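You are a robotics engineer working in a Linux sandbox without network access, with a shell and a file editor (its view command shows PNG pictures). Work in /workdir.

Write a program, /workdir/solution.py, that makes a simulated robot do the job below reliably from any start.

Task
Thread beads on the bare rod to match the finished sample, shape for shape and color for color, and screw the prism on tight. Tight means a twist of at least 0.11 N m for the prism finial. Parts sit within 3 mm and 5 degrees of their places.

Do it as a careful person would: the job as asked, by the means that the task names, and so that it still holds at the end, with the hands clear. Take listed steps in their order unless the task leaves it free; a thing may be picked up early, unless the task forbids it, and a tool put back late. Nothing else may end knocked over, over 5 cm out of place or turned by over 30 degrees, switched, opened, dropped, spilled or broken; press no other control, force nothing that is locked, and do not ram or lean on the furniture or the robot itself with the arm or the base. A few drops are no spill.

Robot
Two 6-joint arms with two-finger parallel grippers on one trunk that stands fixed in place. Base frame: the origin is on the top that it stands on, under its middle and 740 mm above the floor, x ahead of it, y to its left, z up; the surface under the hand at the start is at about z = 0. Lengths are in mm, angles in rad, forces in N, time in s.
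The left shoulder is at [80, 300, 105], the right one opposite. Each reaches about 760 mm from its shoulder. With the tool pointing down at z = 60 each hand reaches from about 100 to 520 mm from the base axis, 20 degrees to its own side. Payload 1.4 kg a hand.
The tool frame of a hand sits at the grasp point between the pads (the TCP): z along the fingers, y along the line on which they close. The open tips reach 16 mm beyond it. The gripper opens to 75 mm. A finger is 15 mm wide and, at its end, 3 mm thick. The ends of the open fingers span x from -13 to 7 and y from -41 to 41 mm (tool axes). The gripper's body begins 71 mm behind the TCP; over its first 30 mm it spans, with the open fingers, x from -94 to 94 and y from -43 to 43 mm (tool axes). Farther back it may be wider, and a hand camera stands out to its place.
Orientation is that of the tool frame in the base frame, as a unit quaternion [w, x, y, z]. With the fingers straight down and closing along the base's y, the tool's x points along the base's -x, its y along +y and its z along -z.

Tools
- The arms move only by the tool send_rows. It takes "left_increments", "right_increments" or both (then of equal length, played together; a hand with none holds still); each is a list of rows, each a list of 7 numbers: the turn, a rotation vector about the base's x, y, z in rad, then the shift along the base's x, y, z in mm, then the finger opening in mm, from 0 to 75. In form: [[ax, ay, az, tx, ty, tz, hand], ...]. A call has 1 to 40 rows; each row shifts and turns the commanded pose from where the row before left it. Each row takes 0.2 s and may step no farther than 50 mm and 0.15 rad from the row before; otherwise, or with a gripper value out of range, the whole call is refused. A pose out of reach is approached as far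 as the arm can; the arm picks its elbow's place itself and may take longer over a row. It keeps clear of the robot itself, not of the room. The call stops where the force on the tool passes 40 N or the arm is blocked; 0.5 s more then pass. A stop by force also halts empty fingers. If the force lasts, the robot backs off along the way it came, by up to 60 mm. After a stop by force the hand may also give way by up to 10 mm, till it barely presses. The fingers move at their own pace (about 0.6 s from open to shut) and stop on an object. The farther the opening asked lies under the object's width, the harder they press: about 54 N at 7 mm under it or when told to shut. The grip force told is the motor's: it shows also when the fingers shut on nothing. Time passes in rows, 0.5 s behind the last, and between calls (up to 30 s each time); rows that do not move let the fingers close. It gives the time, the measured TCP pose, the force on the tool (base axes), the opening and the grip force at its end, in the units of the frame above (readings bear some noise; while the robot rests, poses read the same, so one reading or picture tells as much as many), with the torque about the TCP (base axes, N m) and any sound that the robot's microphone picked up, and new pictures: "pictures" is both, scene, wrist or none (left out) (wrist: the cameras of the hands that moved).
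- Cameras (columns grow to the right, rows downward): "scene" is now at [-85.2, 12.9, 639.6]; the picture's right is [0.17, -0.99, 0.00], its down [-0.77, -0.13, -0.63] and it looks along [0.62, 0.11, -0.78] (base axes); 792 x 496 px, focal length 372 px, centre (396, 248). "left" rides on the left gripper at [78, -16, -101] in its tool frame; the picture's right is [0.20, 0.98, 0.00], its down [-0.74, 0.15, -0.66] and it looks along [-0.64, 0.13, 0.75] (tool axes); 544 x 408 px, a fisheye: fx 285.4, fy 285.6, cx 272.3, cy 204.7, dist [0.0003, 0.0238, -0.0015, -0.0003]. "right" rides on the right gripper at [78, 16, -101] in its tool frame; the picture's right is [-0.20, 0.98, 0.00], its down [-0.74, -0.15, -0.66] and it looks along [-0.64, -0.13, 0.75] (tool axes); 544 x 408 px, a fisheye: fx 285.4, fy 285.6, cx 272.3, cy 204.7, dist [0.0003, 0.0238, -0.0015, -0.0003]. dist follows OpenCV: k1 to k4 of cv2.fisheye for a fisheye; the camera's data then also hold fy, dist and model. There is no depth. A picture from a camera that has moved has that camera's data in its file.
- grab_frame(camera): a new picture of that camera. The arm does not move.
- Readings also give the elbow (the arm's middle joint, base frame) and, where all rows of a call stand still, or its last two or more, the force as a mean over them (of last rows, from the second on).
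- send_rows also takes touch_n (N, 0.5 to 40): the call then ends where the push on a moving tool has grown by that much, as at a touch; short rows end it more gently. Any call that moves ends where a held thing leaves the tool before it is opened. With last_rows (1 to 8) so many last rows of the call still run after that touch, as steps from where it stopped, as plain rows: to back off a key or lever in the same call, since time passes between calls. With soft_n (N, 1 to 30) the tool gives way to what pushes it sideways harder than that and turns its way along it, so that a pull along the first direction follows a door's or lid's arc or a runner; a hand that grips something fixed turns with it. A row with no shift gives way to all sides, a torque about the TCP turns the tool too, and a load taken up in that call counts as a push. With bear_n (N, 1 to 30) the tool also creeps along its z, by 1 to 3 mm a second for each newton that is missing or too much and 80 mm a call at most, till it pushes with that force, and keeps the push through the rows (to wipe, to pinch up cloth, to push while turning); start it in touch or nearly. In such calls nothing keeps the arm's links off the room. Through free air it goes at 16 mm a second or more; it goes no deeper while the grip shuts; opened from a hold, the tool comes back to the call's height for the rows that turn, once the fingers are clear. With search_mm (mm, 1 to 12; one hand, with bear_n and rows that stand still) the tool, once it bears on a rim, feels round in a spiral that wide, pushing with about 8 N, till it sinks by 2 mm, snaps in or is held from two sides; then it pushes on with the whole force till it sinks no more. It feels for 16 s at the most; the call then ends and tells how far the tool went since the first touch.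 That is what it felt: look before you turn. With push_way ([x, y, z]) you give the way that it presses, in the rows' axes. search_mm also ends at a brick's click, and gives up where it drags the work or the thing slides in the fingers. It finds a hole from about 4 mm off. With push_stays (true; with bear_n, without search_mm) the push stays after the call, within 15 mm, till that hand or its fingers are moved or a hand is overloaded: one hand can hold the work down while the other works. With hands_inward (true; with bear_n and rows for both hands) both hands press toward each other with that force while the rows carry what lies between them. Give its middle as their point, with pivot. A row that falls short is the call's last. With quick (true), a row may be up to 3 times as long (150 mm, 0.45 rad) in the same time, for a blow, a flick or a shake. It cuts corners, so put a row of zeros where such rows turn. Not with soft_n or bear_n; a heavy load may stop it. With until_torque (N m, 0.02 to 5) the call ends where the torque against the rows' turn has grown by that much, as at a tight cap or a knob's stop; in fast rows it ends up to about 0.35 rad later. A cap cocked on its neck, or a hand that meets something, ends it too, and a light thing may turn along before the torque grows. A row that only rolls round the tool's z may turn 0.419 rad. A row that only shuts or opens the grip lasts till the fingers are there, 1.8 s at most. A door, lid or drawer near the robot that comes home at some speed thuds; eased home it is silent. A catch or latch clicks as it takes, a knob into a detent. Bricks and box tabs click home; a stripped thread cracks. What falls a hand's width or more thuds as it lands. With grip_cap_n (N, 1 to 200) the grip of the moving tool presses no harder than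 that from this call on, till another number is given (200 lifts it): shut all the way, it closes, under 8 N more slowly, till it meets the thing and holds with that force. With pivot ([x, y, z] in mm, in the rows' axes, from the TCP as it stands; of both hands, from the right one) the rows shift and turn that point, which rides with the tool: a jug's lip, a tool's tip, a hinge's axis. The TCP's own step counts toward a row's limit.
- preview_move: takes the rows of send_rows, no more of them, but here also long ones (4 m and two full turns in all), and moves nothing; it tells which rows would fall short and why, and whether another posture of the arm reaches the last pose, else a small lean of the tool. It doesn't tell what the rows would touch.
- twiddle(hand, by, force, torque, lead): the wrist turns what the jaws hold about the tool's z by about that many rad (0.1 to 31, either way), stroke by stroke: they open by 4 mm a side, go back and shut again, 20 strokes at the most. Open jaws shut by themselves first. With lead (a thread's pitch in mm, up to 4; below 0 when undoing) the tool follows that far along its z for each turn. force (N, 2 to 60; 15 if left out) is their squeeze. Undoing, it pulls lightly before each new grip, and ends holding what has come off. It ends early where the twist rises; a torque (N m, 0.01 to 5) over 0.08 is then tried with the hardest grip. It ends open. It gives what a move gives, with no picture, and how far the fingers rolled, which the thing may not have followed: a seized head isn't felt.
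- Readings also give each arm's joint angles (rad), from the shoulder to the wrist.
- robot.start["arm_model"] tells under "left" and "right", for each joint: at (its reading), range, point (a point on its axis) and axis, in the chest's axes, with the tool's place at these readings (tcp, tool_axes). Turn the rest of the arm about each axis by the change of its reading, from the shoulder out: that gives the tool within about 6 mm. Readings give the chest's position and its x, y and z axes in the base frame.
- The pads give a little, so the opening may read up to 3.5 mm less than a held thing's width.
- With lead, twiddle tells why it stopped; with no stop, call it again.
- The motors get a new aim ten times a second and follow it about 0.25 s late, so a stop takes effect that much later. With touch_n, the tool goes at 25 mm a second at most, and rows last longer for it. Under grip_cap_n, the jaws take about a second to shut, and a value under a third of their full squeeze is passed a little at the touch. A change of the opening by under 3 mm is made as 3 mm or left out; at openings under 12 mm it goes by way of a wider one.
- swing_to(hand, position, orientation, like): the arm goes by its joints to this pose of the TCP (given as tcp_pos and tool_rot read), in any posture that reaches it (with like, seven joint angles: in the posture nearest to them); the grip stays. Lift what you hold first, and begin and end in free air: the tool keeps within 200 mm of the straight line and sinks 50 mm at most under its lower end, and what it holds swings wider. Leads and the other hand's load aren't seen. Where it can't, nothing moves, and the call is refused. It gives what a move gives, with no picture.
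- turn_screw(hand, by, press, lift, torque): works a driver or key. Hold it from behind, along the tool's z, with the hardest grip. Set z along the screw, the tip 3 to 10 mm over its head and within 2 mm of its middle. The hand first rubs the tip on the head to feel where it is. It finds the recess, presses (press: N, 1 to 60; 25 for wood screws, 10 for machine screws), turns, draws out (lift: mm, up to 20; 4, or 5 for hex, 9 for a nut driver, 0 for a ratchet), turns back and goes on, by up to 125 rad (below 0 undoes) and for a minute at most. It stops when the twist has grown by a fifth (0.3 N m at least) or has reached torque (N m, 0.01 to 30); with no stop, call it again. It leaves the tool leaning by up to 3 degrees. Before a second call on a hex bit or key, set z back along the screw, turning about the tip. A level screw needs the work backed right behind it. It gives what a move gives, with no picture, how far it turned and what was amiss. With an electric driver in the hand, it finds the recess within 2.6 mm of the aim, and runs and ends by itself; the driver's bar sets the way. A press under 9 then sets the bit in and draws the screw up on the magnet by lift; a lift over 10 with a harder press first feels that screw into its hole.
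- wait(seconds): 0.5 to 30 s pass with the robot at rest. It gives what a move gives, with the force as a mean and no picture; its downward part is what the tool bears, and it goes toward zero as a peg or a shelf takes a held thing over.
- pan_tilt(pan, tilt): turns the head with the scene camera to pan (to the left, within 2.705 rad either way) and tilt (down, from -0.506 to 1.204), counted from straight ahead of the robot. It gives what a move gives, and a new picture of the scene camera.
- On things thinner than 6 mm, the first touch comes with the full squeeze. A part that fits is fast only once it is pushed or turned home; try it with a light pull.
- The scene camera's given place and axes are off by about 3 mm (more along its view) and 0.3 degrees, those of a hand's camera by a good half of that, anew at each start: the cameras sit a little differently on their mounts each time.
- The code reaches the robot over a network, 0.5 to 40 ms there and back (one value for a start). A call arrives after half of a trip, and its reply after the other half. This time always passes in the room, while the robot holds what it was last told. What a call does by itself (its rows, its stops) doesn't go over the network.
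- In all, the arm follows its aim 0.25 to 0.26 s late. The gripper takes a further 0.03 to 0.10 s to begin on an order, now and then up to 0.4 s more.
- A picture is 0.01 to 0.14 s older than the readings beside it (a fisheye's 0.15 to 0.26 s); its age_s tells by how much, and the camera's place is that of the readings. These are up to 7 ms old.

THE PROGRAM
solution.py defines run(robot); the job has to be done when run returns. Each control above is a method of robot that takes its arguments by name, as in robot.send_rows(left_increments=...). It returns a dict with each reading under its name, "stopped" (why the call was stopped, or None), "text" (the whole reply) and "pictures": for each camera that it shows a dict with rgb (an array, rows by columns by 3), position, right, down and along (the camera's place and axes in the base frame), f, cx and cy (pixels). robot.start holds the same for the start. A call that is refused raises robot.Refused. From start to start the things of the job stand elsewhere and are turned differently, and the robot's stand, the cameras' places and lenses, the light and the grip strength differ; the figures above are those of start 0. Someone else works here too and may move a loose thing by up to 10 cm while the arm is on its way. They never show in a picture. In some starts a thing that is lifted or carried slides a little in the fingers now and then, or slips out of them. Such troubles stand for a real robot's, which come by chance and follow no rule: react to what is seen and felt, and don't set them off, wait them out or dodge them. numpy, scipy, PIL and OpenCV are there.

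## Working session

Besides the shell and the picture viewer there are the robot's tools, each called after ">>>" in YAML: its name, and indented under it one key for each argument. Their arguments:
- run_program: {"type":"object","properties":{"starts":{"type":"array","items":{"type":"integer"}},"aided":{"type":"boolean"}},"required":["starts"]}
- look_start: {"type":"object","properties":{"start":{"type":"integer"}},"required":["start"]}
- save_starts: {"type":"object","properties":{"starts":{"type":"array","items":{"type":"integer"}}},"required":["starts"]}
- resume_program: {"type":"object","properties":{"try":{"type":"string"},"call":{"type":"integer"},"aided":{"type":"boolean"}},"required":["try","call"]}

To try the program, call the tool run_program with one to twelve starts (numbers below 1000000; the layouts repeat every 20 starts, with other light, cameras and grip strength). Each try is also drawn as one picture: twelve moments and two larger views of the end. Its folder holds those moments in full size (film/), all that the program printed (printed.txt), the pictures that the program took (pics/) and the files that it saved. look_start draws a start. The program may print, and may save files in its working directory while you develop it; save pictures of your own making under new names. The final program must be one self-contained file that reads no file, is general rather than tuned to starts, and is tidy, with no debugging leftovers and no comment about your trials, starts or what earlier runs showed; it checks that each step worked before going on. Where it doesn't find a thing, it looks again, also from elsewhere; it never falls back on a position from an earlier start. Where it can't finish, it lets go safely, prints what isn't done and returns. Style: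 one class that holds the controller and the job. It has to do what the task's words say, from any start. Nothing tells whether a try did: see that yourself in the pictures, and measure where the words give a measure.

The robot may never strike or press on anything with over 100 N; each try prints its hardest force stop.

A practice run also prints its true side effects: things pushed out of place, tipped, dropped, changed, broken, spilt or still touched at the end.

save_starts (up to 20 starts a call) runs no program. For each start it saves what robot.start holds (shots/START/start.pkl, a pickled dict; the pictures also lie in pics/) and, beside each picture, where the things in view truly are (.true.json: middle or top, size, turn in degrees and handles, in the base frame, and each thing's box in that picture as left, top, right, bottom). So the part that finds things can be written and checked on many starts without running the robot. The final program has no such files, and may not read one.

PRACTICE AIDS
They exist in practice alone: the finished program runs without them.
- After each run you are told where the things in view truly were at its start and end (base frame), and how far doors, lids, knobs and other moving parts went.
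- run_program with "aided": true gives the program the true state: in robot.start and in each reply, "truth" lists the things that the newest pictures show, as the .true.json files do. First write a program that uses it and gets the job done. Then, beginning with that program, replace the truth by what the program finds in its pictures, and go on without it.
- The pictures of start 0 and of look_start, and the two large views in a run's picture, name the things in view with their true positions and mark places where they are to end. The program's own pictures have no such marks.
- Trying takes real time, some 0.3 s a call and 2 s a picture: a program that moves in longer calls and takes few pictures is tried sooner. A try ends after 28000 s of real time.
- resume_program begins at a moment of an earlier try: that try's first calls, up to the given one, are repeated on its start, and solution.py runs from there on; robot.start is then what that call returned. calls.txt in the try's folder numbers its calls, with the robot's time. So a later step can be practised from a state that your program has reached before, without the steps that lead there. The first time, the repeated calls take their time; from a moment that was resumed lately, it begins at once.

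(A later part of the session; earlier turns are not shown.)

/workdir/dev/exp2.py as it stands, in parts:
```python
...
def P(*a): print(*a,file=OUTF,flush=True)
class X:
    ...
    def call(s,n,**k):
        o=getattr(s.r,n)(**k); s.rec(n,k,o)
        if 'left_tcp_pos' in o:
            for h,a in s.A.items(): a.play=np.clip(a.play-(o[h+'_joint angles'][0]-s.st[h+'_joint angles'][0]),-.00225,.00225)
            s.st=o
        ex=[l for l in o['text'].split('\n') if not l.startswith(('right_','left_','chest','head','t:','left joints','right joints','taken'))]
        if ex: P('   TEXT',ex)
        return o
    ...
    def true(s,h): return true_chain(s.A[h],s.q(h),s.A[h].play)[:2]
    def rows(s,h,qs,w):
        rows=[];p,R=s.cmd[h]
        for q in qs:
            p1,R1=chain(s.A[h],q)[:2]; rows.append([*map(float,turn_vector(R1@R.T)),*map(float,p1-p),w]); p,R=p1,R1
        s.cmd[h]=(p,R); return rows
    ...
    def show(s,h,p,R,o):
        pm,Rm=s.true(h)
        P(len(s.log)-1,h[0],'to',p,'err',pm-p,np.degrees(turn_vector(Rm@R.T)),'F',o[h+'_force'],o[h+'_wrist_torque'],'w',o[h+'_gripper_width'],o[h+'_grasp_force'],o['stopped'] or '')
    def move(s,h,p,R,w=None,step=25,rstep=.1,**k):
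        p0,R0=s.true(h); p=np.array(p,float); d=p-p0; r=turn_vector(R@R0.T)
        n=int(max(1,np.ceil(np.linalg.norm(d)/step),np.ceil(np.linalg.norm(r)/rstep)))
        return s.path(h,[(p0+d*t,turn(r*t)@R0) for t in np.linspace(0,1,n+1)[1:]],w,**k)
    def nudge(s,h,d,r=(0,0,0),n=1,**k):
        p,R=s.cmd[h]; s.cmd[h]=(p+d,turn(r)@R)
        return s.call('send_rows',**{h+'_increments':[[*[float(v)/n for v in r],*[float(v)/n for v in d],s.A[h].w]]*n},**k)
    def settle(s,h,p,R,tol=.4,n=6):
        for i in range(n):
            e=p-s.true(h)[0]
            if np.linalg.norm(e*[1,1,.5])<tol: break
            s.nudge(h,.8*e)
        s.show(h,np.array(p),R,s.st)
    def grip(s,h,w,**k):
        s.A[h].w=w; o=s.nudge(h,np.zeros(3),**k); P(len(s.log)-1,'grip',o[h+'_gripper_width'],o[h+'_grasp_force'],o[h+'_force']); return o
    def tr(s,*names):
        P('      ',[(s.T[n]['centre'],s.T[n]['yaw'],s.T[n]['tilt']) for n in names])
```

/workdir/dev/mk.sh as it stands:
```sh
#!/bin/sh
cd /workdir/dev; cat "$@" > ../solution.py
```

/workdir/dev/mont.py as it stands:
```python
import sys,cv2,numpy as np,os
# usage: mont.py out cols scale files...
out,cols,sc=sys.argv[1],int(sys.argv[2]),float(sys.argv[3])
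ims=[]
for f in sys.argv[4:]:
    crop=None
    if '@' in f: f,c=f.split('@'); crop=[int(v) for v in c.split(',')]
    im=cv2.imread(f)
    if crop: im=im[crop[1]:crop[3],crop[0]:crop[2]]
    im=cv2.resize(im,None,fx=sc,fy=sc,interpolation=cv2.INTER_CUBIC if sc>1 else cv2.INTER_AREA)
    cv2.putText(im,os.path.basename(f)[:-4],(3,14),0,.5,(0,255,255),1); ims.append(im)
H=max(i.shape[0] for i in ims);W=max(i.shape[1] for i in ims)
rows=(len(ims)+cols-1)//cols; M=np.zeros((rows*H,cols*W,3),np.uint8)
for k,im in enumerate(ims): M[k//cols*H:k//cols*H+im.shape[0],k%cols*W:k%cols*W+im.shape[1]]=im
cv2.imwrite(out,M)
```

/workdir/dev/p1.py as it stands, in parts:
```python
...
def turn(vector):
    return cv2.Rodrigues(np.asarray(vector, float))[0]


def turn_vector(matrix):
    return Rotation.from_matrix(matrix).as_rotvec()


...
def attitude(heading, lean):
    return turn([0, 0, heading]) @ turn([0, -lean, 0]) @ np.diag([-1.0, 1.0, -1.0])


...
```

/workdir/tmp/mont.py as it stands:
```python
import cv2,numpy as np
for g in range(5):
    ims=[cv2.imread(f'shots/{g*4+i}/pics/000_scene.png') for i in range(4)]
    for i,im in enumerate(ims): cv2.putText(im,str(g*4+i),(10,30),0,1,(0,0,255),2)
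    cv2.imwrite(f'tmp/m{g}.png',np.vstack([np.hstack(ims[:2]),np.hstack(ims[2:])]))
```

```bash
cd /workdir; d=$(ls -d runs/* | tail -1); echo $d; cat $d/out.txt; ls $d/pics/*.png | xargs -n1 basename | tr '\n' ' '
```

```text
runs/005_start0
1 l to [409. 184.  91.] err [ 1.7  2.3 -0.4] [0.1 0.5 0.5] F [1.3, -0.2, 0.2] [0.01, 0.03, 0.0] w 50.0 0.0 
2 l to [409. 184.  26.] err [0.6 1.3 3.9] [0.1 0.  0.2] F [0.6, 0.0, 1.4] [0.0, 0.01, -0.02] w 50.0 0.2 
8 l to [409. 184.  26.] err [-0.3 -0.3 -0.8] [ 0.1  0.3 -0.1] F [-1.7, 0.0, -0.2] [0.0, 0.0, 0.0] w 50.0 0.1 
9 l to [409. 184.  17.] err [0.8 0.1 2. ] [ 0.1  0.1 -0.1] F [-0.4, -1.1, -0.2] [-0.02, -0.01, 0.04] w 50.0 0.0 
10 grip 30.0 54.2 [0.4, 0.2, 0.6]
       [([410.0, 185.0, 11.0], 43.0, 1)]
off [11.3  0.2 14.8]
11 l to [330. 200. 200.] err [ 0.5  2.4 -1.9] [0.3 0.3 0.1] F [-0.2, -0.5, -0.6] [-0.03, 0.0, 0.03] w 30.0 54.4 
       [([330.0, 203.0, 191.0], 43.0, 1)]
12 l to [230. 100. 300.] err [ 1.5  1.4 -0.2] [-0.1  0.3  0.2] F [0.6, 0.8, -1.2] [-0.02, 0.02, -0.04] w 30.0 54.2 
13 r to [ 250. -200.  250.] err [ 1.5 -2.8 -0. ] [-0.2  0.4 -0.8] F [-0.1, 0.1, 0.5] [0.0, 0.04, -0.04] w 75.0 0.0 
14 r to [211.    5.4 289. ] err [-0.2 -0.2 -1.2] [-0.3 -0.1 -0. ] F [0.3, -0.5, -1.0] [0.03, -0.01, 0.03] w 75.0 0.1 
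15 l to [257.1  43.5 290.6] err [-0.9  2.4 -0.2] [ 0.3  0.5 -0.2] F [-0.7, 1.1, -1.3] [-0.02, 0.0, -0.01] w 30.0 54.3 
17 l to [257.1  43.5 290.6] err [ 0.3 -0.2 -0.3] [ 0.2  0.5 -0.3] F [-0.5, 0.6, -1.7] [0.0, 0.03, -0.03] w 30.0 53.7 
       [([258.0, 46.0, 284.0], 37.0, 1), ([257.0, 44.0, 132.0], -72.0, 0)]
offset 4
27 l to [260.2  46.  284.6] err [ 0.5  0.8 -0.8] [0.3 0.4 0.1] F [0.1, -0.2, -0.8] [0.02, -0.06, -0.01] w 30.0 54.5 
30 l to [260.2  46.  282.6] err [1.  0.2 0.3] [ 0.3  0.4 -0. ] F [-0.2, -1.2, 0.3] [0.0, 0.02, 0.03] w 30.0 53.8 
31 l to [260.2  46.  282.6] err [ 0.5  0.2 -1.4] [ 0.1  0.3 -0.1] F [0.3, -1.2, 1.4] [0.02, 0.0, 0.08] w 30.0 54.3 
32 l to [260.2  46.  282.6] err [ 0.7 -0.3 -1.6] [-0.4 -0.  -0.2] F [0.4, -1.1, 2.9] [0.02, 0.03, 0.03] w 30.0 53.8 
33 l to [260.2  46.  282.6] err [ 1.1 -0.  -1.6] [-0.6 -0.3 -0.1] F [0.3, 0.6, 1.8] [0.01, 0.03, -0.01] w 30.0 53.7 
       [([262.0, 48.0, 275.0], 37.0, 1), ([257.0, 44.0, 132.0], -72.0, 0)]
offset 3
41 l to [259.5  45.4 284.6] err [ 0.1 -0.7  0.7] [ 0.1  0.3 -0.2] F [-0.4, -0.1, 0.4] [0.04, 0.01, 0.0] w 30.0 54.0 
44 l to [259.5  45.4 282.6] err [ 0.6 -0.9 -1.3] [ 0.3  0.5 -0.2] F [0.8, -1.4, 0.2] [0.04, 0.02, -0.01] w 30.0 53.7 
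45 l to [259.5  45.4 282.6] err [ 1.  -1.2 -1.7] [-0.1  0.2 -0.2] F [0.9, -0.8, 1.5] [-0.01, 0.03, 0.02] w 30.0 54.1 
46 l to [259.5  45.4 282.6] err [ 0.8 -1.2 -1.7] [-0.5 -0.1 -0.2] F [0.5, -0.1, 2.0] [0.01, 0.07, -0.02] w 30.0 54.1 
47 l to [259.5  45.4 282.6] err [ 0.5 -1.  -1.8] [-0.9 -0.4 -0.2] F [-0.3, -0.5, 3.8] [0.03, 0.05, -0.01] w 30.0 53.8 
       [([261.0, 47.0, 275.0], 37.0, 1), ([257.0, 44.0, 132.0], -72.0, 0)]
offset 2
54 l to [258.7  44.8 284.6] err [-0.1 -0.   0.4] [ 0.1  0.4 -0.2] F [0.6, 0.7, 0.3] [-0.04, 0.01, -0.02] w 30.0 54.2 
57 l to [258.7  44.8 282.6] err [-0.8 -0.1 -1.1] [ 0.3  0.5 -0.2] F [0.4, 0.6, 1.2] [0.02, 0.04, 0.0] w 30.0 53.7 
58 l to [258.7  44.8 282.6] err [-0.4 -0.6 -1.7] [-0.2  0.2 -0.3] F [0.7, -1.4, 0.9] [0.02, 0.03, 0.04] w 30.0 53.9 
59 l to [258.7  44.8 282.6] err [-0.3 -0.5 -1.7] [-0.4 -0.  -0.2] F [0.3, -0.5, 2.5] [0.04, 0.05, -0.04] w 30.0 54.2 
60 l to [258.7  44.8 282.6] err [-0.6 -0.7 -1.9] [-0.9 -0.4 -0.1] F [-0.4, 0.0, 3.0] [-0.01, 0.02, -0.01] w 30.0 53.8 
       [([259.0, 47.0, 275.0], 37.0, 1), ([257.0, 44.0, 132.0], -72.0, 0)]
offset 1
63 l to [257.9  44.1 284.6] err [ 0.1  0.  -0.6] [ 0.4  0.6 -0.2] F [-0.6, -0.4, 0.0] [0.0, 0.02, -0.02] w 30.0 53.5 
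66 l to [257.9  44.1 282.6] err [ 0.   1.  -0.5] [ 0.3  0.5 -0.2] F [0.8, -0.4, 0.9] [0.02, 0.06, -0.01] w 30.0 54.0 
67 l to [257.9  44.1 282.6] err [ 0.5  0.5 -1.6] [ 0.3  0.4 -0.2] F [-0.3, 0.5, 0.3] [0.03, 0.02, 0.0] w 30.0 54.3 
68 l to [257.9  44.1 282.6] err [ 0.6  0.3 -1.8] [-0.2  0.1 -0.2] F [-0.5, 0.4, 1.9] [-0.01, 0.04, 0.03] w 30.0 54.2 
69 l to [257.9  44.1 282.6] err [ 0.7  0.7 -1.9] [-0.7 -0.3 -0.1] F [0.1, 0.3, 2.9] [0.05, 0.01, -0.03] w 30.0 54.1 
       [([259.0, 47.0, 275.0], 37.0, 1), ([257.0, 44.0, 132.0], -72.0, 0)]
offset 0
77 l to [257.1  43.5 284.6] err [-0.7 -0.5 -0.6] [ 0.3  0.5 -0.3] F [-0.2, 0.6, 0.2] [0.0, 0.0, 0.0] w 30.0 54.1 
80 l to [257.1  43.5 282.6] err [-0.4  0.2 -0.9] [ 0.3  0.5 -0.2] F [0.8, 0.0, 0.2] [0.05, 0.01, -0.02] w 30.0 53.9 
81 l to [257.1  43.5 282.6] err [-0.4  0.2 -1.8] [ 0.1  0.4 -0.2] F [0.9, 0.0, 0.4] [0.0, 0.03, 0.02] w 30.0 54.5 
82 l to [257.1  43.5 282.6] err [ 0.1 -0.3 -2.1] [-0.5  0.  -0.2] F [0.3, -0.3, 1.6] [-0.02, 0.01, 0.04] w 30.0 54.2 
83 l to [257.1  43.5 282.6] err [ 0.3 -0.5 -2.8] [-0.7 -0.1 -0.2] F [-0.6, -1.0, 1.0] [0.0, -0.03, 0.02] w 30.0 53.8 
       [([258.0, 45.0, 274.0], 37.0, 1), ([257.0, 44.0, 132.0], -72.0, 0)]
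offset -1
91 l to [256.3  42.9 284.6] err [-0.  -0.3 -0.3] [ 0.3  0.6 -0.2] F [-0.1, -0.3, -0.4] [-0.03, -0.01, 0.01] w 30.0 54.0 
94 l to [256.3  42.9 282.6] err [-0.3 -0.1  0.5] [ 0.2  0.5 -0.1] F [0.2, -0.7, 0.9] [0.02, -0.01, -0.02] w 30.0 54.0 
95 l to [256.3  42.9 282.6] err [-0.8 -0.1 -1.1] [ 0.3  0.5 -0.2] F [0.3, -0.4, 1.2] [0.03, 0.02, 0.01] w 30.0 53.8 
96 l to [256.3  42.9 282.6] err [-0.4 -0.6 -3.7] [ 0.2  0.4 -0.2] F [0.5, -0.4, 0.4] [-0.02, 0.0, -0.02] w 30.0 54.1 
97 l to [256.3  42.9 282.6] err [-0.1 -1.3 -4.3] [-0.1  0.3 -0.3] F [-0.6, -1.0, 1.0] [0.02, 0.02, -0.02] w 30.0 54.1 
       [([257.0, 44.0, 272.0], 37.0, 0), ([257.0, 44.0, 132.0], -72.0, 0)]
offset -2
100 l to [255.5  42.3 284.6] err [ 0.   0.2 -0.3] [ 0.3  0.6 -0.2] F [0.7, -1.7, 0.4] [0.01, 0.02, 0.01] w 30.0 54.1 
103 l to [255.5  42.3 282.6] err [ 0.1  0.3 -0.6] [ 0.3  0.6 -0.2] F [0.4, -1.1, 1.0] [0.03, -0.01, -0.01] w 30.0 54.7 
104 l to [255.5  42.3 282.6] err [ 0.2  0.3 -3.1] [ 0.2  0.6 -0.2] F [0.1, -0.5, 0.2] [0.0, -0.02, 0.03] w 30.0 54.1 
105 l to [255.5  42.3 282.6] err [ 0.6 -0.5 -4. ] [-0.2  0.2 -0.3] F [-0.1, -1.1, 1.0] [0.01, -0.04, -0.03] w 30.0 53.8 
106 l to [255.5  42.3 282.6] err [ 0.6 -0.5 -7.1] [-0.1  0.4 -0.1] F [0.5, -1.7, 1.5] [-0.02, 0.05, 0.03] w 30.0 53.9 
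       [([257.0, 44.0, 269.0], 37.0, 0), ([257.0, 44.0, 132.0], -72.0, 0)]
offset -3
110 l to [254.7  41.7 284.6] err [-0.1 -0.1 -0.2] [ 0.3  0.6 -0.2] F [0.8, 0.2, 0.2] [0.01, 0.01, -0.02] w 30.0 54.5 
113 l to [254.7  41.7 282.6] err [-0.  -0.1 -0.6] [ 0.2  0.5 -0.2] F [1.1, 0.3, 0.6] [0.0, -0.02, -0.01] w 30.0 53.8 
114 l to [254.7  41.7 282.6] err [-0.2 -0.3 -3.1] [ 0.2  0.6 -0.2] F [0.9, -2.0, 0.7] [0.03, 0.02, 0.0] w 30.0 53.7 
115 l to [254.7  41.7 282.6] err [ 0.1 -0.5 -3.7] [ 0.1  0.3 -0.2] F [0.4, -0.3, 0.1] [-0.02, 0.02, 0.0] w 30.0 54.5 
116 l to [254.7  41.7 282.6] err [ 0.7 -0.4 -6.9] [ 0.2  0.4 -0.1] F [0.8, -0.2, -0.2] [-0.03, 0.0, -0.05] w 30.0 54.6 
       [([256.0, 44.0, 269.0], 37.0, 0), ([257.0, 44.0, 132.0], -72.0, 0)]
offset -4
124 l to [253.9  41.1 284.6] err [-0.8 -0.1 -0.2] [ 0.4  0.7 -0.2] F [0.1, 0.1, 0.2] [0.04, 0.04, -0.04] w 30.0 54.1 
127 l to [253.9  41.1 282.6] err [ 0.1 -1.3 -0.5] [ 0.3  0.5 -0.2] F [0.5, -0.9, -0.1] [-0.01, 0.0, -0.01] w 30.0 53.5 
128 l to [253.9  41.1 282.6] err [ 0.1 -1.3 -2.1] [ 0.3  0.6 -0.2] F [0.2, -0.6, 0.8] [0.02, -0.01, -0.01] w 30.0 53.8 
129 l to [253.9  41.1 282.6] err [ 0.7 -1.3 -3. ] [ 0.1  0.2 -0.1] F [1.4, 0.1, 2.4] [0.03, 0.01, 0.01] w 30.0 53.9 
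130 l to [253.9  41.1 282.6] err [ 1.5 -1.1 -3.9] [ 0.1 -0.   0. ] F [0.4, 0.2, 1.1] [-0.02, 0.0, -0.04] w 30.0 54.1 
       [([256.0, 43.0, 272.0], 37.0, 1), ([257.0, 44.0, 132.0], -72.0, 0)]
offset 0
138 l to [257.1  43.5 284.6] err [ 0.4  0.2 -0. ] [ 0.3  0.4 -0. ] F [-0.3, 0.2, 0.1] [0.01, 0.03, 0.01] w 30.0 53.9 
141 l to [257.1  43.5 282.6] err [-0.2 -0.9  2. ] [ 0.3  0.4 -0.1] F [-0.6, -0.1, 0.5] [0.01, 0.0, -0.03] w 30.0 54.2 
142 l to [257.1  43.5 282.6] err [ 0.1 -1.8 -1.8] [ 0.4  0.6 -0.2] F [0.3, -0.7, 0.8] [0.02, 0.03, 0.02] w 30.0 54.2 
143 l to [257.1  43.5 282.6] err [ 0.1 -1.3 -2.9] [ 0.2  0.3 -0.1] F [0.1, -0.3, 0.2] [0.0, 0.0, -0.01] w 30.0 53.8 
144 l to [257.1  43.5 282.6] err [-0.1 -1.5 -3.3] [-0.3  0.1 -0.2] F [-0.4, -0.5, 1.3] [0.0, 0.02, 0.01] w 30.0 53.8 
       [([258.0, 45.0, 273.0], 37.0, 0), ([257.0, 44.0, 132.0], -72.0, 0)]
148 l to [257.1  43.5 284.6] err [ 0.1 -0.4 -0.2] [ 0.3  0.5 -0.1] F [1.3, -1.3, -0.7] [-0.01, 0.0, 0.04] w 30.0 53.8 
       [([258.0, 46.0, 275.0], 37.0, 5), ([257.0, 44.0, 132.0], -72.0, 0)]
   TEXT ['heard: thud']
150 grip 44.9 0.0 [0.2, -0.1, 0.6]
       [([258.0, 46.0, 275.0], 37.0, 5), ([257.0, 44.0, 132.0], -72.0, 0)]
151 l to [227.1  83.5 302.6] err [ 2.4 -0.9 -1.8] [0.3 0.3 0.3] F [1.0, 0.0, -0.8] [0.0, 0.03, 0.03] w 44.8 0.1 
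       [([258.0, 46.0, 275.0], 37.0, 5), ([257.0, 44.0, 132.0], -72.0, 0)]
000_left.png 000_right.png 000_scene.png 001_left.png 010_left.png 013_left.png 017_right.png 022_left.png 023_right.png 024_scene.png 033_left.png 034_right.png 049_left.png 050_right.png 063_left.png 064_right.png 073_left.png 074_right.png 089_left.png 090_right.png 105_left.png 106_right.png 115_left.png 116_right.png 127_left.png 128_right.png 142_left.png 143_right.png 158_left.png 159_right.png 169_left.png 171_left.png 171_scene.png 172_left.png 172_scene.png 
```

```bash
cd /workdir/runs/005_start0/pics; python3 /workdir/dev/mont.py /workdir/tmp/a.png 3 1 022_left.png 023_right.png 024_scene.png@150,50,694,458 169_left.png 171_left.png 172_scene.png@150,50,694,458;  python3 /workdir/dev/mont.py /workdir/tmp/b.png 2 5 022_left.png@210,70,350,210 023_right.png@200,50,340,190; python3 -c "
import pickle
L=pickle.load(open('../log.pkl','rb'))
for l in L[-4:]: print([(t['name'],t['centre']) for t in l[2]['truth'] if 'lapis' in t['name'] or 'foot' in t['name']],len(l[2]['truth']))"
```

```text
[('marble foot', [257.0, 44.0, 132.0]), ('faceted lapis bead', [334.0, 191.0, 13.0]), ('cube lapis bead', [258.0, 46.0, 278.0])] 15
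[('marble foot', [257.0, 44.0, 132.0]), ('faceted lapis bead', [334.0, 191.0, 13.0]), ('cube lapis bead', [258.0, 46.0, 275.0])] 15
[] 0
[] 0
```

View /workdir/tmp/a.png

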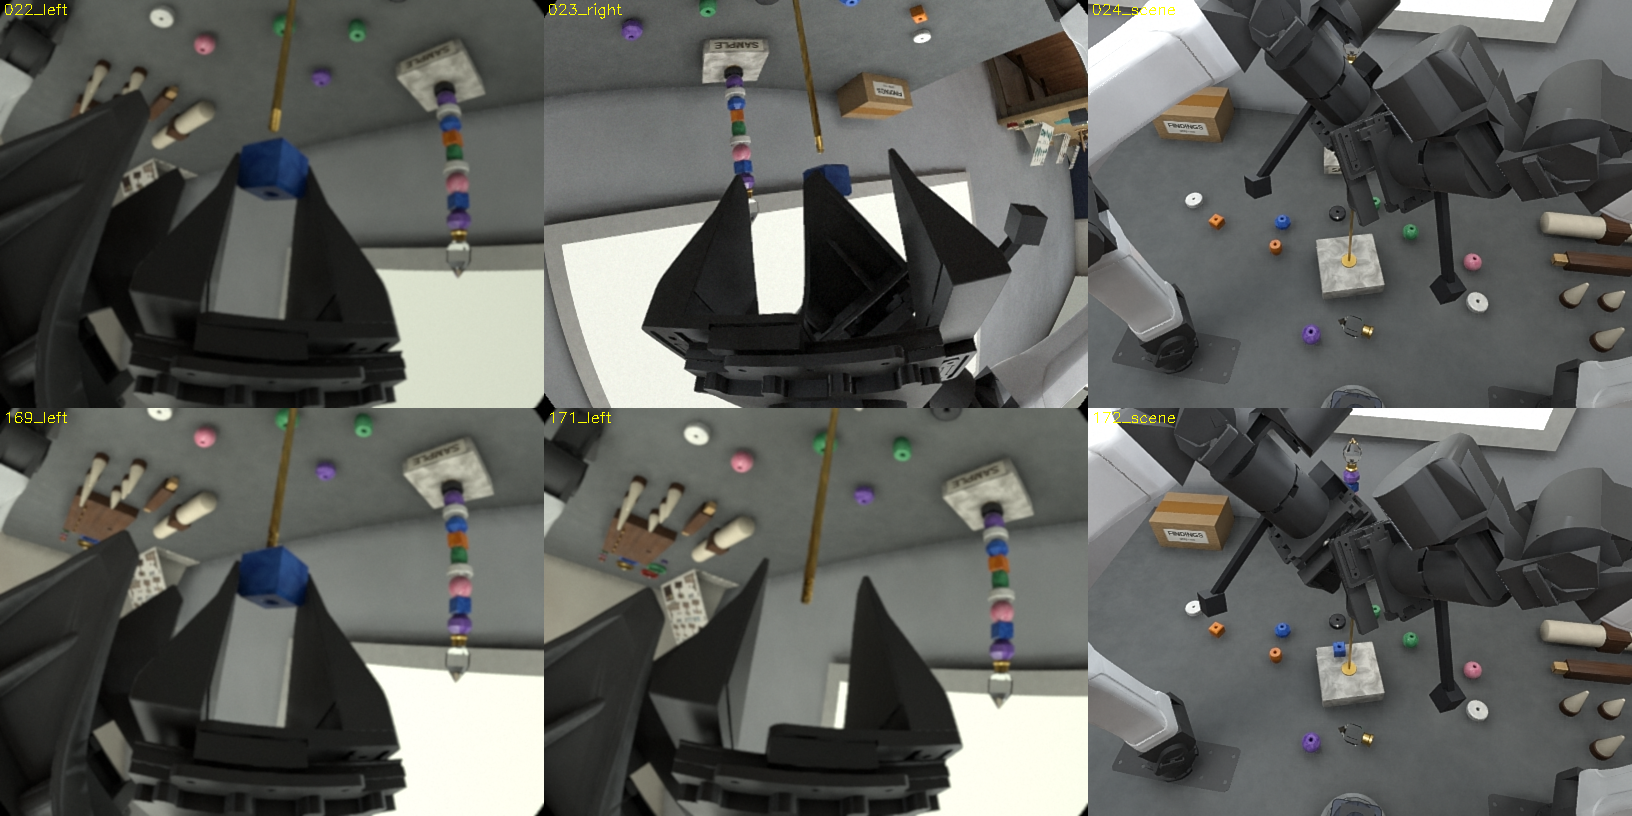

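View /workdir/tmp/b.png

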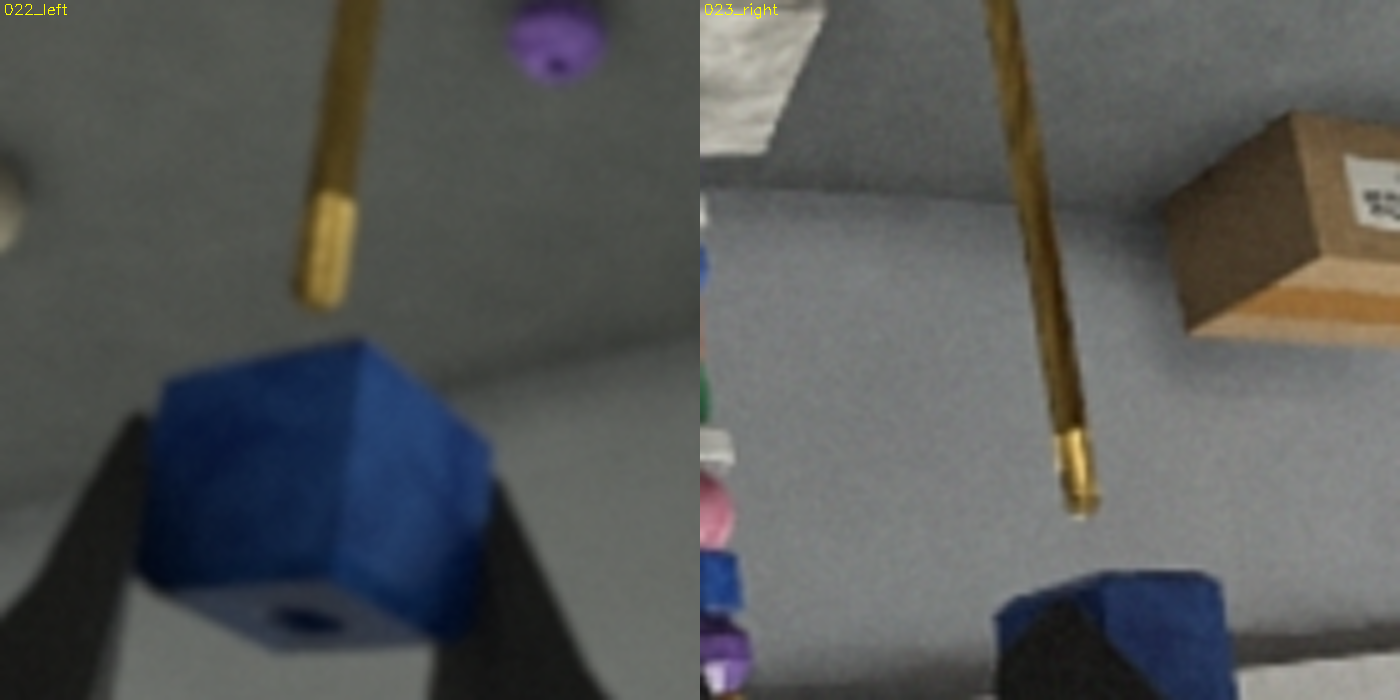

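```bash
cd /workdir; cat > dev/e4.py <<'E'
def run(robot):
    x=X(robot,0); rad=np.radians
    name='cube lapis bead'; f=np.array([257,44,264.])
    for i in range(6):
        o=x.nudge('left',np.array([0,0,-4]),n=2); p,R=x.true('left'); x.show('left',f,R,o); x.tr(name,'marble foot')
    x.grip('left',45,pictures='both'); x.tr(name,'marble foot')
    x.move('left',f+[-60,80,20],R,pictures='both'); x.tr(name,'marble foot')
    x.move('left',[250,300,200],attitude(0,.5))
    x.move('right',[150,-120,250],attitude(rad(60),.6))
    name='prism finial'; b=np.array(x.T[name]['centre'])
    R=attitude(rad(78),rad(0))
    x.move('right',b+[-10,-40,100],R,60,pictures='wrist')
    x.move('right',b+[0,0,50],R,60,pictures='wrist'); x.settle('right',b+[0,0,25],R)
    x.move('right',b+[0,0,2],R,60,step=5,pictures='wrist')
    x.grip('right',0,pictures='wrist'); x.tr(name)
    p,Rr=x.true('right'); P('off',Rr.T@(np.array(x.T[name]['centre'])-p))
    x.move('right',b+[-10,-40,120],attitude(rad(78),rad(10)),pictures='wrist'); x.tr(name)
    x.move('right',[180,-60,310],attitude(rad(62),rad(90)),pictures='wrist'); x.tr(name)
    R=attitude(rad(60),rad(90))
    x.move('right',f+[0,0,45],R,pictures='wrist'); x.tr(name)
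    x.move('left',f-70*np.array([np.cos(rad(-40)),np.sin(rad(-40)),0])+[0,0,50],attitude(rad(-40),rad(52)),75,pictures='both')
E
dev/mk.sh p1.py cal.py exp2.py e4.py; sed -n 114,118p runs/005_start0/calls.txt
```

```text
114 90.9 s send_rows
115 91.8 s send_rows
116 92.8 s send_rows
117 93.9 s send_rows
118 94.6 s send_rows
```

>>> resume_program:
  try: "005_start0"
  call: 116
  aided: true

```text
start 0: the program ran to its end; ended at 125 s after 24 calls; force stops 0; side effects: catcher prism is still touched; picture: runs/006_start0/film.png
truly, at the start (base frame, mm): marble foot middle [257.0, 44.0, 132.0], turned -72.0 degrees; flat onyx bead middle [380.0, 85.0, 7.0], turned 124.0 degrees; round amethyst bead middle [120.0, 86.0, 14.0], turned 9.0 degrees; flat moonstone bead middle [227.0, -191.0, 7.0], turned 5.0 degrees; faceted lapis bead middle [334.0, 191.0, 13.0], turned -133.0 degrees; cube amber bead middle [313.0, 325.0, 11.0], turned -66.0 degrees; barrel jade bead middle [412.0, 11.0, 13.0], turned -16.0 degrees; flat moonstone bead middle [362.0, 396.0, 7.0], turned -143.0 degrees; round rose quartz bead middle [305.0, -187.0, 14.0], turned 129.0 degrees; cube lapis bead middle [409.0, 184.0, 11.0], turned 44.0 degrees; faceted amethyst bead middle [474.0, -91.0, 13.0], turned -76.0 degrees; prism finial middle [144.0, 17.0, 17.0], turned -102.0 degrees; square post middle [342.0, -420.0, 14.0], turned 4.0 degrees; medium ring cone middle [262.0, -355.0, 34.0], turned -90.0 degrees; bangle bar middle [422.0, -460.0, 23.0], turned -88.0 degrees; barrel amber bead middle [273.0, 189.0, 13.0], turned -53.0 degrees
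truly, at the end (base frame, mm): marble foot middle [257.0, 44.0, 132.0], turned -72.0 degrees; flat onyx bead middle [380.0, 85.0, 7.0], turned 124.0 degrees; round amethyst bead middle [120.0, 86.0, 14.0], turned 9.0 degrees; flat moonstone bead middle [227.0, -191.0, 7.0], turned 5.0 degrees; faceted lapis bead middle [334.0, 191.0, 13.0], turned -133.0 degrees; barrel jade bead middle [412.0, 11.0, 13.0], turned -16.0 degrees; flat moonstone bead middle [362.0, 396.0, 7.0], turned -143.0 degrees; round rose quartz bead middle [305.0, -187.0, 14.0], turned 129.0 degrees; cube lapis bead middle [257.0, 44.0, 47.0], turned 38.0 degrees; faceted amethyst bead middle [474.0, -91.0, 13.0], turned -76.0 degrees; prism finial middle [259.0, 49.0, 299.0], turned -120.0 degrees; barrel amber bead middle [273.0, 189.0, 13.0], turned -53.0 degrees; round jade bead middle [354.0, -68.0, 14.0], turned -154.0 degrees; finished sample middle [553.0, 89.0, 158.0], turned -80.0 degrees
```

```bash
cd /workdir; d=$(ls -d runs/* | tail -1); echo $d; cat $d/out.txt; ls $d/pics/*.png | xargs -n1 basename | tr '\n' ' '; tail -2 $d/calls.txt
```

```text
runs/006_start0
1 l to [257.  44. 264.] err [-2.3 -3.2  7.2] [0. 0. 0.] F [0.9, -0.5, 1.2] [0.01, 0.0, -0.03] w 30.0 54.8 
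       [([256.0, 44.0, 265.0], 37.0, 0), ([257.0, 44.0, 132.0], -72.0, 0)]
2 l to [257.  44. 264.] err [-1.8 -3.2  3.3] [0. 0. 0.] F [0.2, -0.1, 0.9] [-0.03, 0.04, -0.02] w 30.0 53.8 
       [([256.0, 44.0, 261.0], 37.0, 0), ([257.0, 44.0, 132.0], -72.0, 0)]
3 l to [257.  44. 264.] err [-1.6 -2.6 -0.6] [0. 0. 0.] F [0.8, -0.6, 0.9] [-0.01, 0.05, -0.02] w 30.0 53.7 
       [([256.0, 44.0, 257.0], 37.0, 0), ([257.0, 44.0, 132.0], -72.0, 0)]
4 l to [257.  44. 264.] err [-2.  -2.8 -4.8] [0. 0. 0.] F [1.1, -0.8, 0.3] [0.0, 0.01, 0.0] w 30.0 54.0 
       [([256.0, 44.0, 253.0], 37.0, 0), ([257.0, 44.0, 132.0], -72.0, 0)]
5 l to [257.  44. 264.] err [-1.6 -2.7 -8.3] [0. 0. 0.] F [1.2, -0.9, -0.1] [0.0, -0.01, -0.03] w 30.0 54.0 
       [([256.0, 44.0, 249.0], 37.0, 0), ([257.0, 44.0, 132.0], -72.0, 0)]
6 l to [257.  44. 264.] err [ -1.8  -2.6 -12.6] [0. 0. 0.] F [0.9, -0.3, -0.6] [-0.01, -0.03, -0.02] w 30.0 53.6 
       [([256.0, 44.0, 245.0], 37.0, 0), ([257.0, 44.0, 132.0], -72.0, 0)]
   TEXT ['heard: thud']
7 grip 44.8 0.1 [0.0, 0.7, -0.2]
       [([257.0, 44.0, 47.0], 38.0, 0), ([257.0, 44.0, 132.0], -72.0, 0)]
8 l to [197. 124. 284.] err [ 0.2 -0.3 -0.8] [-0.3 -0.2  0.3] F [-0.1, -0.4, 0.1] [-0.01, 0.01, 0.0] w 44.9 0.1 
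       [([257.0, 44.0, 47.0], 38.0, 0), ([257.0, 44.0, 132.0], -72.0, 0)]
9 l to [250. 300. 200.] err [-1.1 -1.1  2.6] [-0.  -0.6 -0.3] F [0.6, 0.8, 1.0] [0.02, 0.02, 0.04] w 44.9 0.1 
10 r to [ 150. -120.  250.] err [0.8 1.9 2.5] [ 0.8  0.  -0.5] F [-0.5, 0.5, -0.5] [0.02, -0.02, -0.03] w 75.0 0.1 
11 r to [134. -23. 117.] err [ 1.1 -0.5  2.7] [ 0.  -0.1 -0.8] F [0.1, -1.5, -0.2] [0.01, 0.0, -0.02] w 60.1 0.1 
12 r to [144.  17.  67.] err [ 1.  -3.   2.9] [-0.1 -0.1 -0.7] F [-0.3, -1.0, 0.3] [0.0, 0.0, -0.01] w 60.1 0.0 
18 r to [144.  17.  42.] err [-0.6 -1.1 -1. ] [-0.3 -0.1 -0.5] F [-0.4, -1.2, 0.1] [0.0, 0.01, -0.02] w 60.1 0.0 
19 r to [144.  17.  19.] err [-0.1  0.9  3.1] [ 0.1 -0.2 -0.3] F [-0.1, 0.2, 1.0] [0.02, -0.02, 0.01] w 60.1 0.1 
20 grip 33.0 54.1 [-1.6, 0.0, 1.7]
       [([144.0, 17.0, 17.0], -19.0, 90)]
off [ 0.3 -0.2  3.6]
21 r to [134. -23. 137.] err [-1.1 -0.8 -2.9] [-0.7  0.1 -0.1] F [-0.3, -0.3, -1.3] [0.06, -0.03, -0.02] w 33.0 54.6 
       [([134.0, -23.0, 130.0], -102.0, 81)]
22 r to [180. -60. 310.] err [-0.7  1.8 -6.4] [-1.8  0.6  0.4] F [0.6, 0.1, -0.4] [-0.06, 0.01, -0.02] w 33.0 54.4 
       [([183.0, -53.0, 305.0], -118.0, 2)]
23 r to [257.  44. 309.] err [ -1.4  -0.2 -11.6] [-1.8  1.2  0.5] F [-0.8, -0.8, -1.6] [-0.04, -0.01, -0.04] w 33.0 54.2 
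       [([259.0, 49.0, 299.0], -120.0, 2)]
24 l to [203.4  89.  314. ] err [-1.4  1.8 -1.4] [0.2 0.2 0.6] F [-0.6, 0.2, 0.3] [0.01, 0.02, -0.02] w 74.9 0.1 
141_left.png 141_scene.png 142_left.png 142_scene.png 145_right.png 147_right.png 154_right.png 156_right.png 157_right.png 158_right.png 160_right.png 161_left.png 161_scene.png 139 122.2 s send_rows
140 124.8 s send_rows
```

```bash
cd /workdir/runs/006_start0/pics; python3 /workdir/dev/mont.py /workdir/tmp/a.png 3 1 145_right.png 147_right.png 156_right.png 158_right.png 160_right.png 161_left.png;  python3 /workdir/dev/mont.py /workdir/tmp/b.png 3 3.2 147_right.png@180,0,340,200 158_right.png@190,70,350,270 161_left.png@190,30,350,230
```

```text
(no output)
```

View /workdir/tmp/a.png

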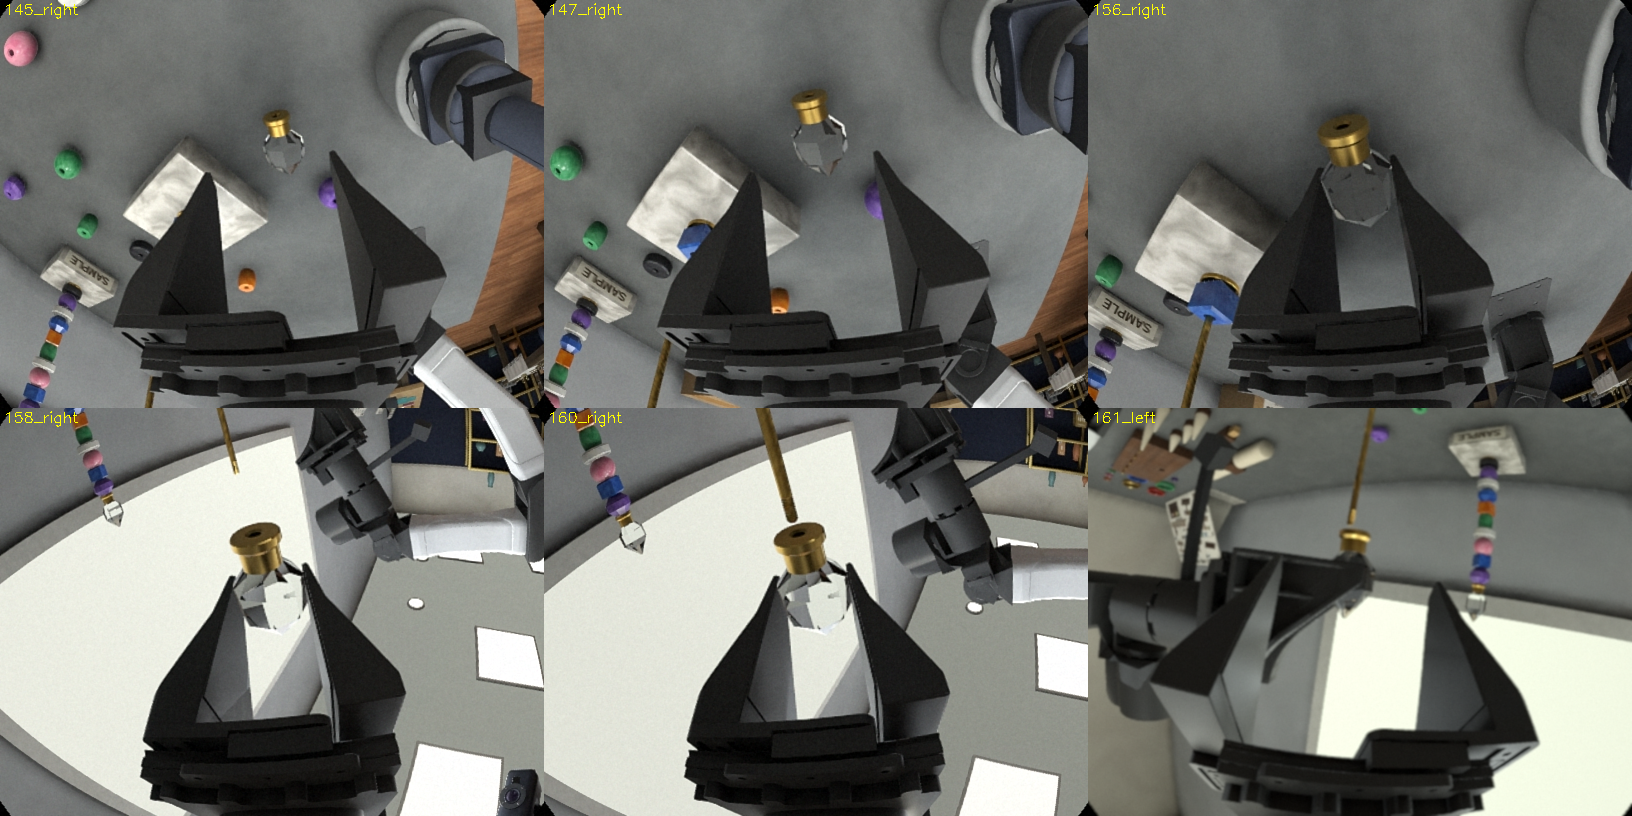

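View /workdir/tmp/b.png

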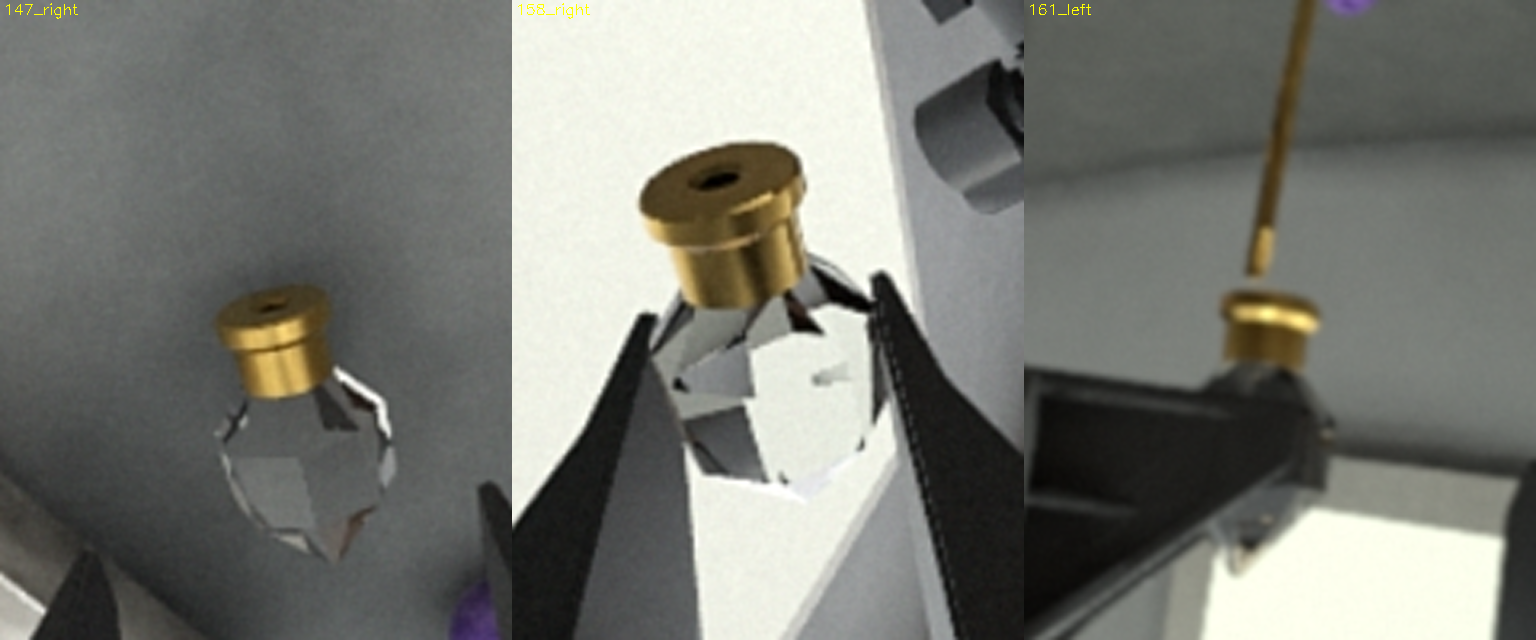

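```bash
cd /workdir; cat > dev/e5.py <<'E'
def run(robot):
    x=X(robot,0); rad=np.radians; h='right'
    name='prism finial'; f=np.array([257,44,264.])
    x.move('left',[250,250,280],attitude(rad(-80),rad(45)))
    p,Rr=x.true(h); off=Rr.T@(np.array(x.T[name]['centre'])-p); P('off',off)
    R=attitude(rad(60),rad(90))
    x.nudge(h,np.zeros(3),turn_vector(R@Rr.T))
    for i in range(4):
        o=x.nudge(h,.8*(f+[0,0,32]-x.T[name]['centre'])); x.tr(name)
    for i in range(4):
        o=x.nudge(h,np.array([0,0,-3.]),n=2,pictures='wrist' if i==3 else 'none'); x.show(h,f,R,o); x.tr(name,'marble foot')
    def rot(a,n):
        p,_=x.true(h); rows=[]
        for k in range(n):
            p1=f+turn([0,0,a/n])@(p-f); rows.append([0,0,a/n,*map(float,p1-p),x.A[h].w]); p=p1
        o=x.call('send_rows',right_increments=rows); x.show(h,f,R,o); x.tr(name,'marble foot')
    rot(rad(-25),5); rot(rad(-25),5)
    x.call('grab_frame',camera='left')
    for k in range(14):
        x.grip(h,50); x.tr(name,'marble foot')
        if x.T[name]['centre'][2]<200: return
        if k==0: x.nudge(h,np.array([0,0,294-x.true(h)[0][2]]))
        rot(rad(100),16); x.grip(h,0); rot(rad(-50),10); rot(rad(-50),10)
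        if k%3==0: x.call('grab_frame',camera='left')
    x.grip(h,50); x.tr(name,'marble foot')
E
dev/mk.sh p1.py cal.py exp2.py e5.py
```

```text
(no output)
```

>>> resume_program:
  try: "006_start0"
  call: 140
  aided: true

```text
start 0: the program crashed; ended at 125 s after 0 calls; force stops 0; side effects: catcher prism is still touched; picture: runs/007_start0/film.png
truly, at the start (base frame, mm): marble foot middle [257.0, 44.0, 132.0], turned -72.0 degrees; flat onyx bead middle [380.0, 85.0, 7.0], turned 124.0 degrees; round amethyst bead middle [120.0, 86.0, 14.0], turned 9.0 degrees; flat moonstone bead middle [227.0, -191.0, 7.0], turned 5.0 degrees; faceted lapis bead middle [334.0, 191.0, 13.0], turned -133.0 degrees; cube amber bead middle [313.0, 325.0, 11.0], turned -66.0 degrees; barrel jade bead middle [412.0, 11.0, 13.0], turned -16.0 degrees; flat moonstone bead middle [362.0, 396.0, 7.0], turned -143.0 degrees; round rose quartz bead middle [305.0, -187.0, 14.0], turned 129.0 degrees; cube lapis bead middle [409.0, 184.0, 11.0], turned 44.0 degrees; faceted amethyst bead middle [474.0, -91.0, 13.0], turned -76.0 degrees; prism finial middle [144.0, 17.0, 17.0], turned -102.0 degrees; square post middle [342.0, -420.0, 14.0], turned 4.0 degrees; medium ring cone middle [262.0, -355.0, 34.0], turned -90.0 degrees; bangle bar middle [422.0, -460.0, 23.0], turned -88.0 degrees; barrel amber bead middle [273.0, 189.0, 13.0], turned -53.0 degrees
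truly, at the end (base frame, mm): marble foot middle [257.0, 44.0, 132.0], turned -72.0 degrees; flat onyx bead middle [380.0, 85.0, 7.0], turned 124.0 degrees; round amethyst bead middle [120.0, 86.0, 14.0], turned 9.0 degrees; flat moonstone bead middle [227.0, -191.0, 7.0], turned 5.0 degrees; faceted lapis bead middle [334.0, 191.0, 13.0], turned -133.0 degrees; barrel jade bead middle [412.0, 11.0, 13.0], turned -16.0 degrees; flat moonstone bead middle [362.0, 396.0, 7.0], turned -143.0 degrees; round rose quartz bead middle [305.0, -187.0, 14.0], turned 129.0 degrees; cube lapis bead middle [257.0, 44.0, 47.0], turned 38.0 degrees; faceted amethyst bead middle [474.0, -91.0, 13.0], turned -76.0 degrees; prism finial middle [259.0, 49.0, 299.0], turned -120.0 degrees; barrel amber bead middle [273.0, 189.0, 13.0], turned -53.0 degrees; round jade bead middle [354.0, -68.0, 14.0], turned -154.0 degrees; finished sample middle [553.0, 89.0, 158.0], turned -80.0 degrees
Traceback (most recent call last):
  File "solution.py", line 160, in run
    x.move('left',[250,250,280],attitude(rad(-80),rad(45)))
    ~~~~~~^^^^^^^^^^^^^^^^^^^^^^^^^^^^^^^^^^^^^^^^^^^^^^^^^
  File "solution.py", line 143, in move
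    return s.path(h,[(p0+d*t,turn(r*t)@R0) for t in np.linspace(0,1,n+1)[1:]],w,**k)
           ~~~~~~^^^^^^^^^^^^^^^^^^^^^^^^^^^^^^^^^^^^^^^^^^^^^^^^^^^^^^^^^^^^^^^^^^^
  File "solution.py", line 132, in path
    for p,R in poses: q=solve(a,p,R,q); assert q is not None,p; qs.append(q)
                                               ^^^^^^^^^^^^^
AssertionError: [237.9 210.1 288.1]
```

```bash
cd /workdir; d=$(ls -d runs/* | tail -1); echo $d; cat $d/out.txt | sed 's/to \[257.  44. 264.\]//; s/\.0,/,/g' | tr -d '\n' | sed 's/)\]/)]\n/g' | tr -s ' ' | head -50; ls $d/pics/*.png | xargs -n1 basename | tr '\n' ' '; tail -1 $d/calls.txt
```

```text
runs/007_start0
164_left.png 164_scene.png 140 124.8 s send_rows
```

```bash
cd /workdir; sed -i "s/x.move('left',\[250,250,280\],attitude(rad(-80),rad(45)))/x.move('left',[250,220,290],attitude(rad(-70),rad(65)))/" dev/e5.py; dev/mk.sh p1.py cal.py exp2.py e5.py
```

```text
(no output)
```

>>> resume_program:
  try: "006_start0"
  call: 140
  aided: true

```text
start 0: the program crashed; ended at 125 s after 0 calls; force stops 0; side effects: catcher prism is still touched; picture: runs/008_start0/film.png
truly, at the start (base frame, mm): marble foot middle [257.0, 44.0, 132.0], turned -72.0 degrees; flat onyx bead middle [380.0, 85.0, 7.0], turned 124.0 degrees; round amethyst bead middle [120.0, 86.0, 14.0], turned 9.0 degrees; flat moonstone bead middle [227.0, -191.0, 7.0], turned 5.0 degrees; faceted lapis bead middle [334.0, 191.0, 13.0], turned -133.0 degrees; cube amber bead middle [313.0, 325.0, 11.0], turned -66.0 degrees; barrel jade bead middle [412.0, 11.0, 13.0], turned -16.0 degrees; flat moonstone bead middle [362.0, 396.0, 7.0], turned -143.0 degrees; round rose quartz bead middle [305.0, -187.0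, 14.0], turned 129.0 degrees; cube lapis bead middle [409.0, 184.0, 11.0], turned 44.0 degrees; faceted amethyst bead middle [474.0, -91.0, 13.0], turned -76.0 degrees; prism finial middle [144.0, 17.0, 17.0], turned -102.0 degrees; square post middle [342.0, -420.0, 14.0], turned 4.0 degrees; medium ring cone middle [262.0, -355.0, 34.0], turned -90.0 degrees; bangle bar middle [422.0, -460.0, 23.0], turned -88.0 degrees; barrel amber bead middle [273.0, 189.0, 13.0], turned -53.0 degrees
truly, at the end (base frame, mm): marble foot middle [257.0, 44.0, 132.0], turned -72.0 degrees; flat onyx bead middle [380.0, 85.0, 7.0], turned 124.0 degrees; round amethyst bead middle [120.0, 86.0, 14.0], turned 9.0 degrees; flat moonstone bead middle [227.0, -191.0, 7.0], turned 5.0 degrees; faceted lapis bead middle [334.0, 191.0, 13.0], turned -133.0 degrees; barrel jade bead middle [412.0, 11.0, 13.0], turned -16.0 degrees; flat moonstone bead middle [362.0, 396.0, 7.0], turned -143.0 degrees; round rose quartz bead middle [305.0, -187.0, 14.0], turned 129.0 degrees; cube lapis bead middle [257.0, 44.0, 47.0], turned 38.0 degrees; faceted amethyst bead middle [474.0, -91.0, 13.0], turned -76.0 degrees; prism finial middle [259.0, 49.0, 299.0], turned -120.0 degrees; barrel amber bead middle [273.0, 189.0, 13.0], turned -53.0 degrees; round jade bead middle [354.0, -68.0, 14.0], turned -154.0 degrees; finished sample middle [553.0, 89.0, 158.0], turned -80.0 degrees
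Traceback (most recent call last):
  File "solution.py", line 160, in run
    x.move('left',[250,220,290],attitude(rad(-70),rad(65)))
    ~~~~~~^^^^^^^^^^^^^^^^^^^^^^^^^^^^^^^^^^^^^^^^^^^^^^^^^
  File "solution.py", line 143, in move
    return s.path(h,[(p0+d*t,turn(r*t)@R0) for t in np.linspace(0,1,n+1)[1:]],w,**k)
           ~~~~~~^^^^^^^^^^^^^^^^^^^^^^^^^^^^^^^^^^^^^^^^^^^^^^^^^^^^^^^^^^^^^^^^^^^
  File "solution.py", line 132, in path
    for p,R in poses: q=solve(a,p,R,q); assert q is not None,p; qs.append(q)
                                               ^^^^^^^^^^^^^
AssertionError: [250. 220. 290.]
```

```bash
cd /workdir; d=$(ls -d runs/* | tail -1); echo $d; cat $d/out.txt | sed 's/to \[257.  44. 264.\]//; s/\.0,/,/g' | tr -d '\n' | sed 's/)\]/)]\n/g' | tr -s ' ' | head -40; ls $d/pics/*.png | xargs -n1 basename | tr '\n' ' '; tail -1 $d/calls.txt
```

```text
runs/008_start0
165_left.png 165_scene.png 140 124.8 s send_rows
```

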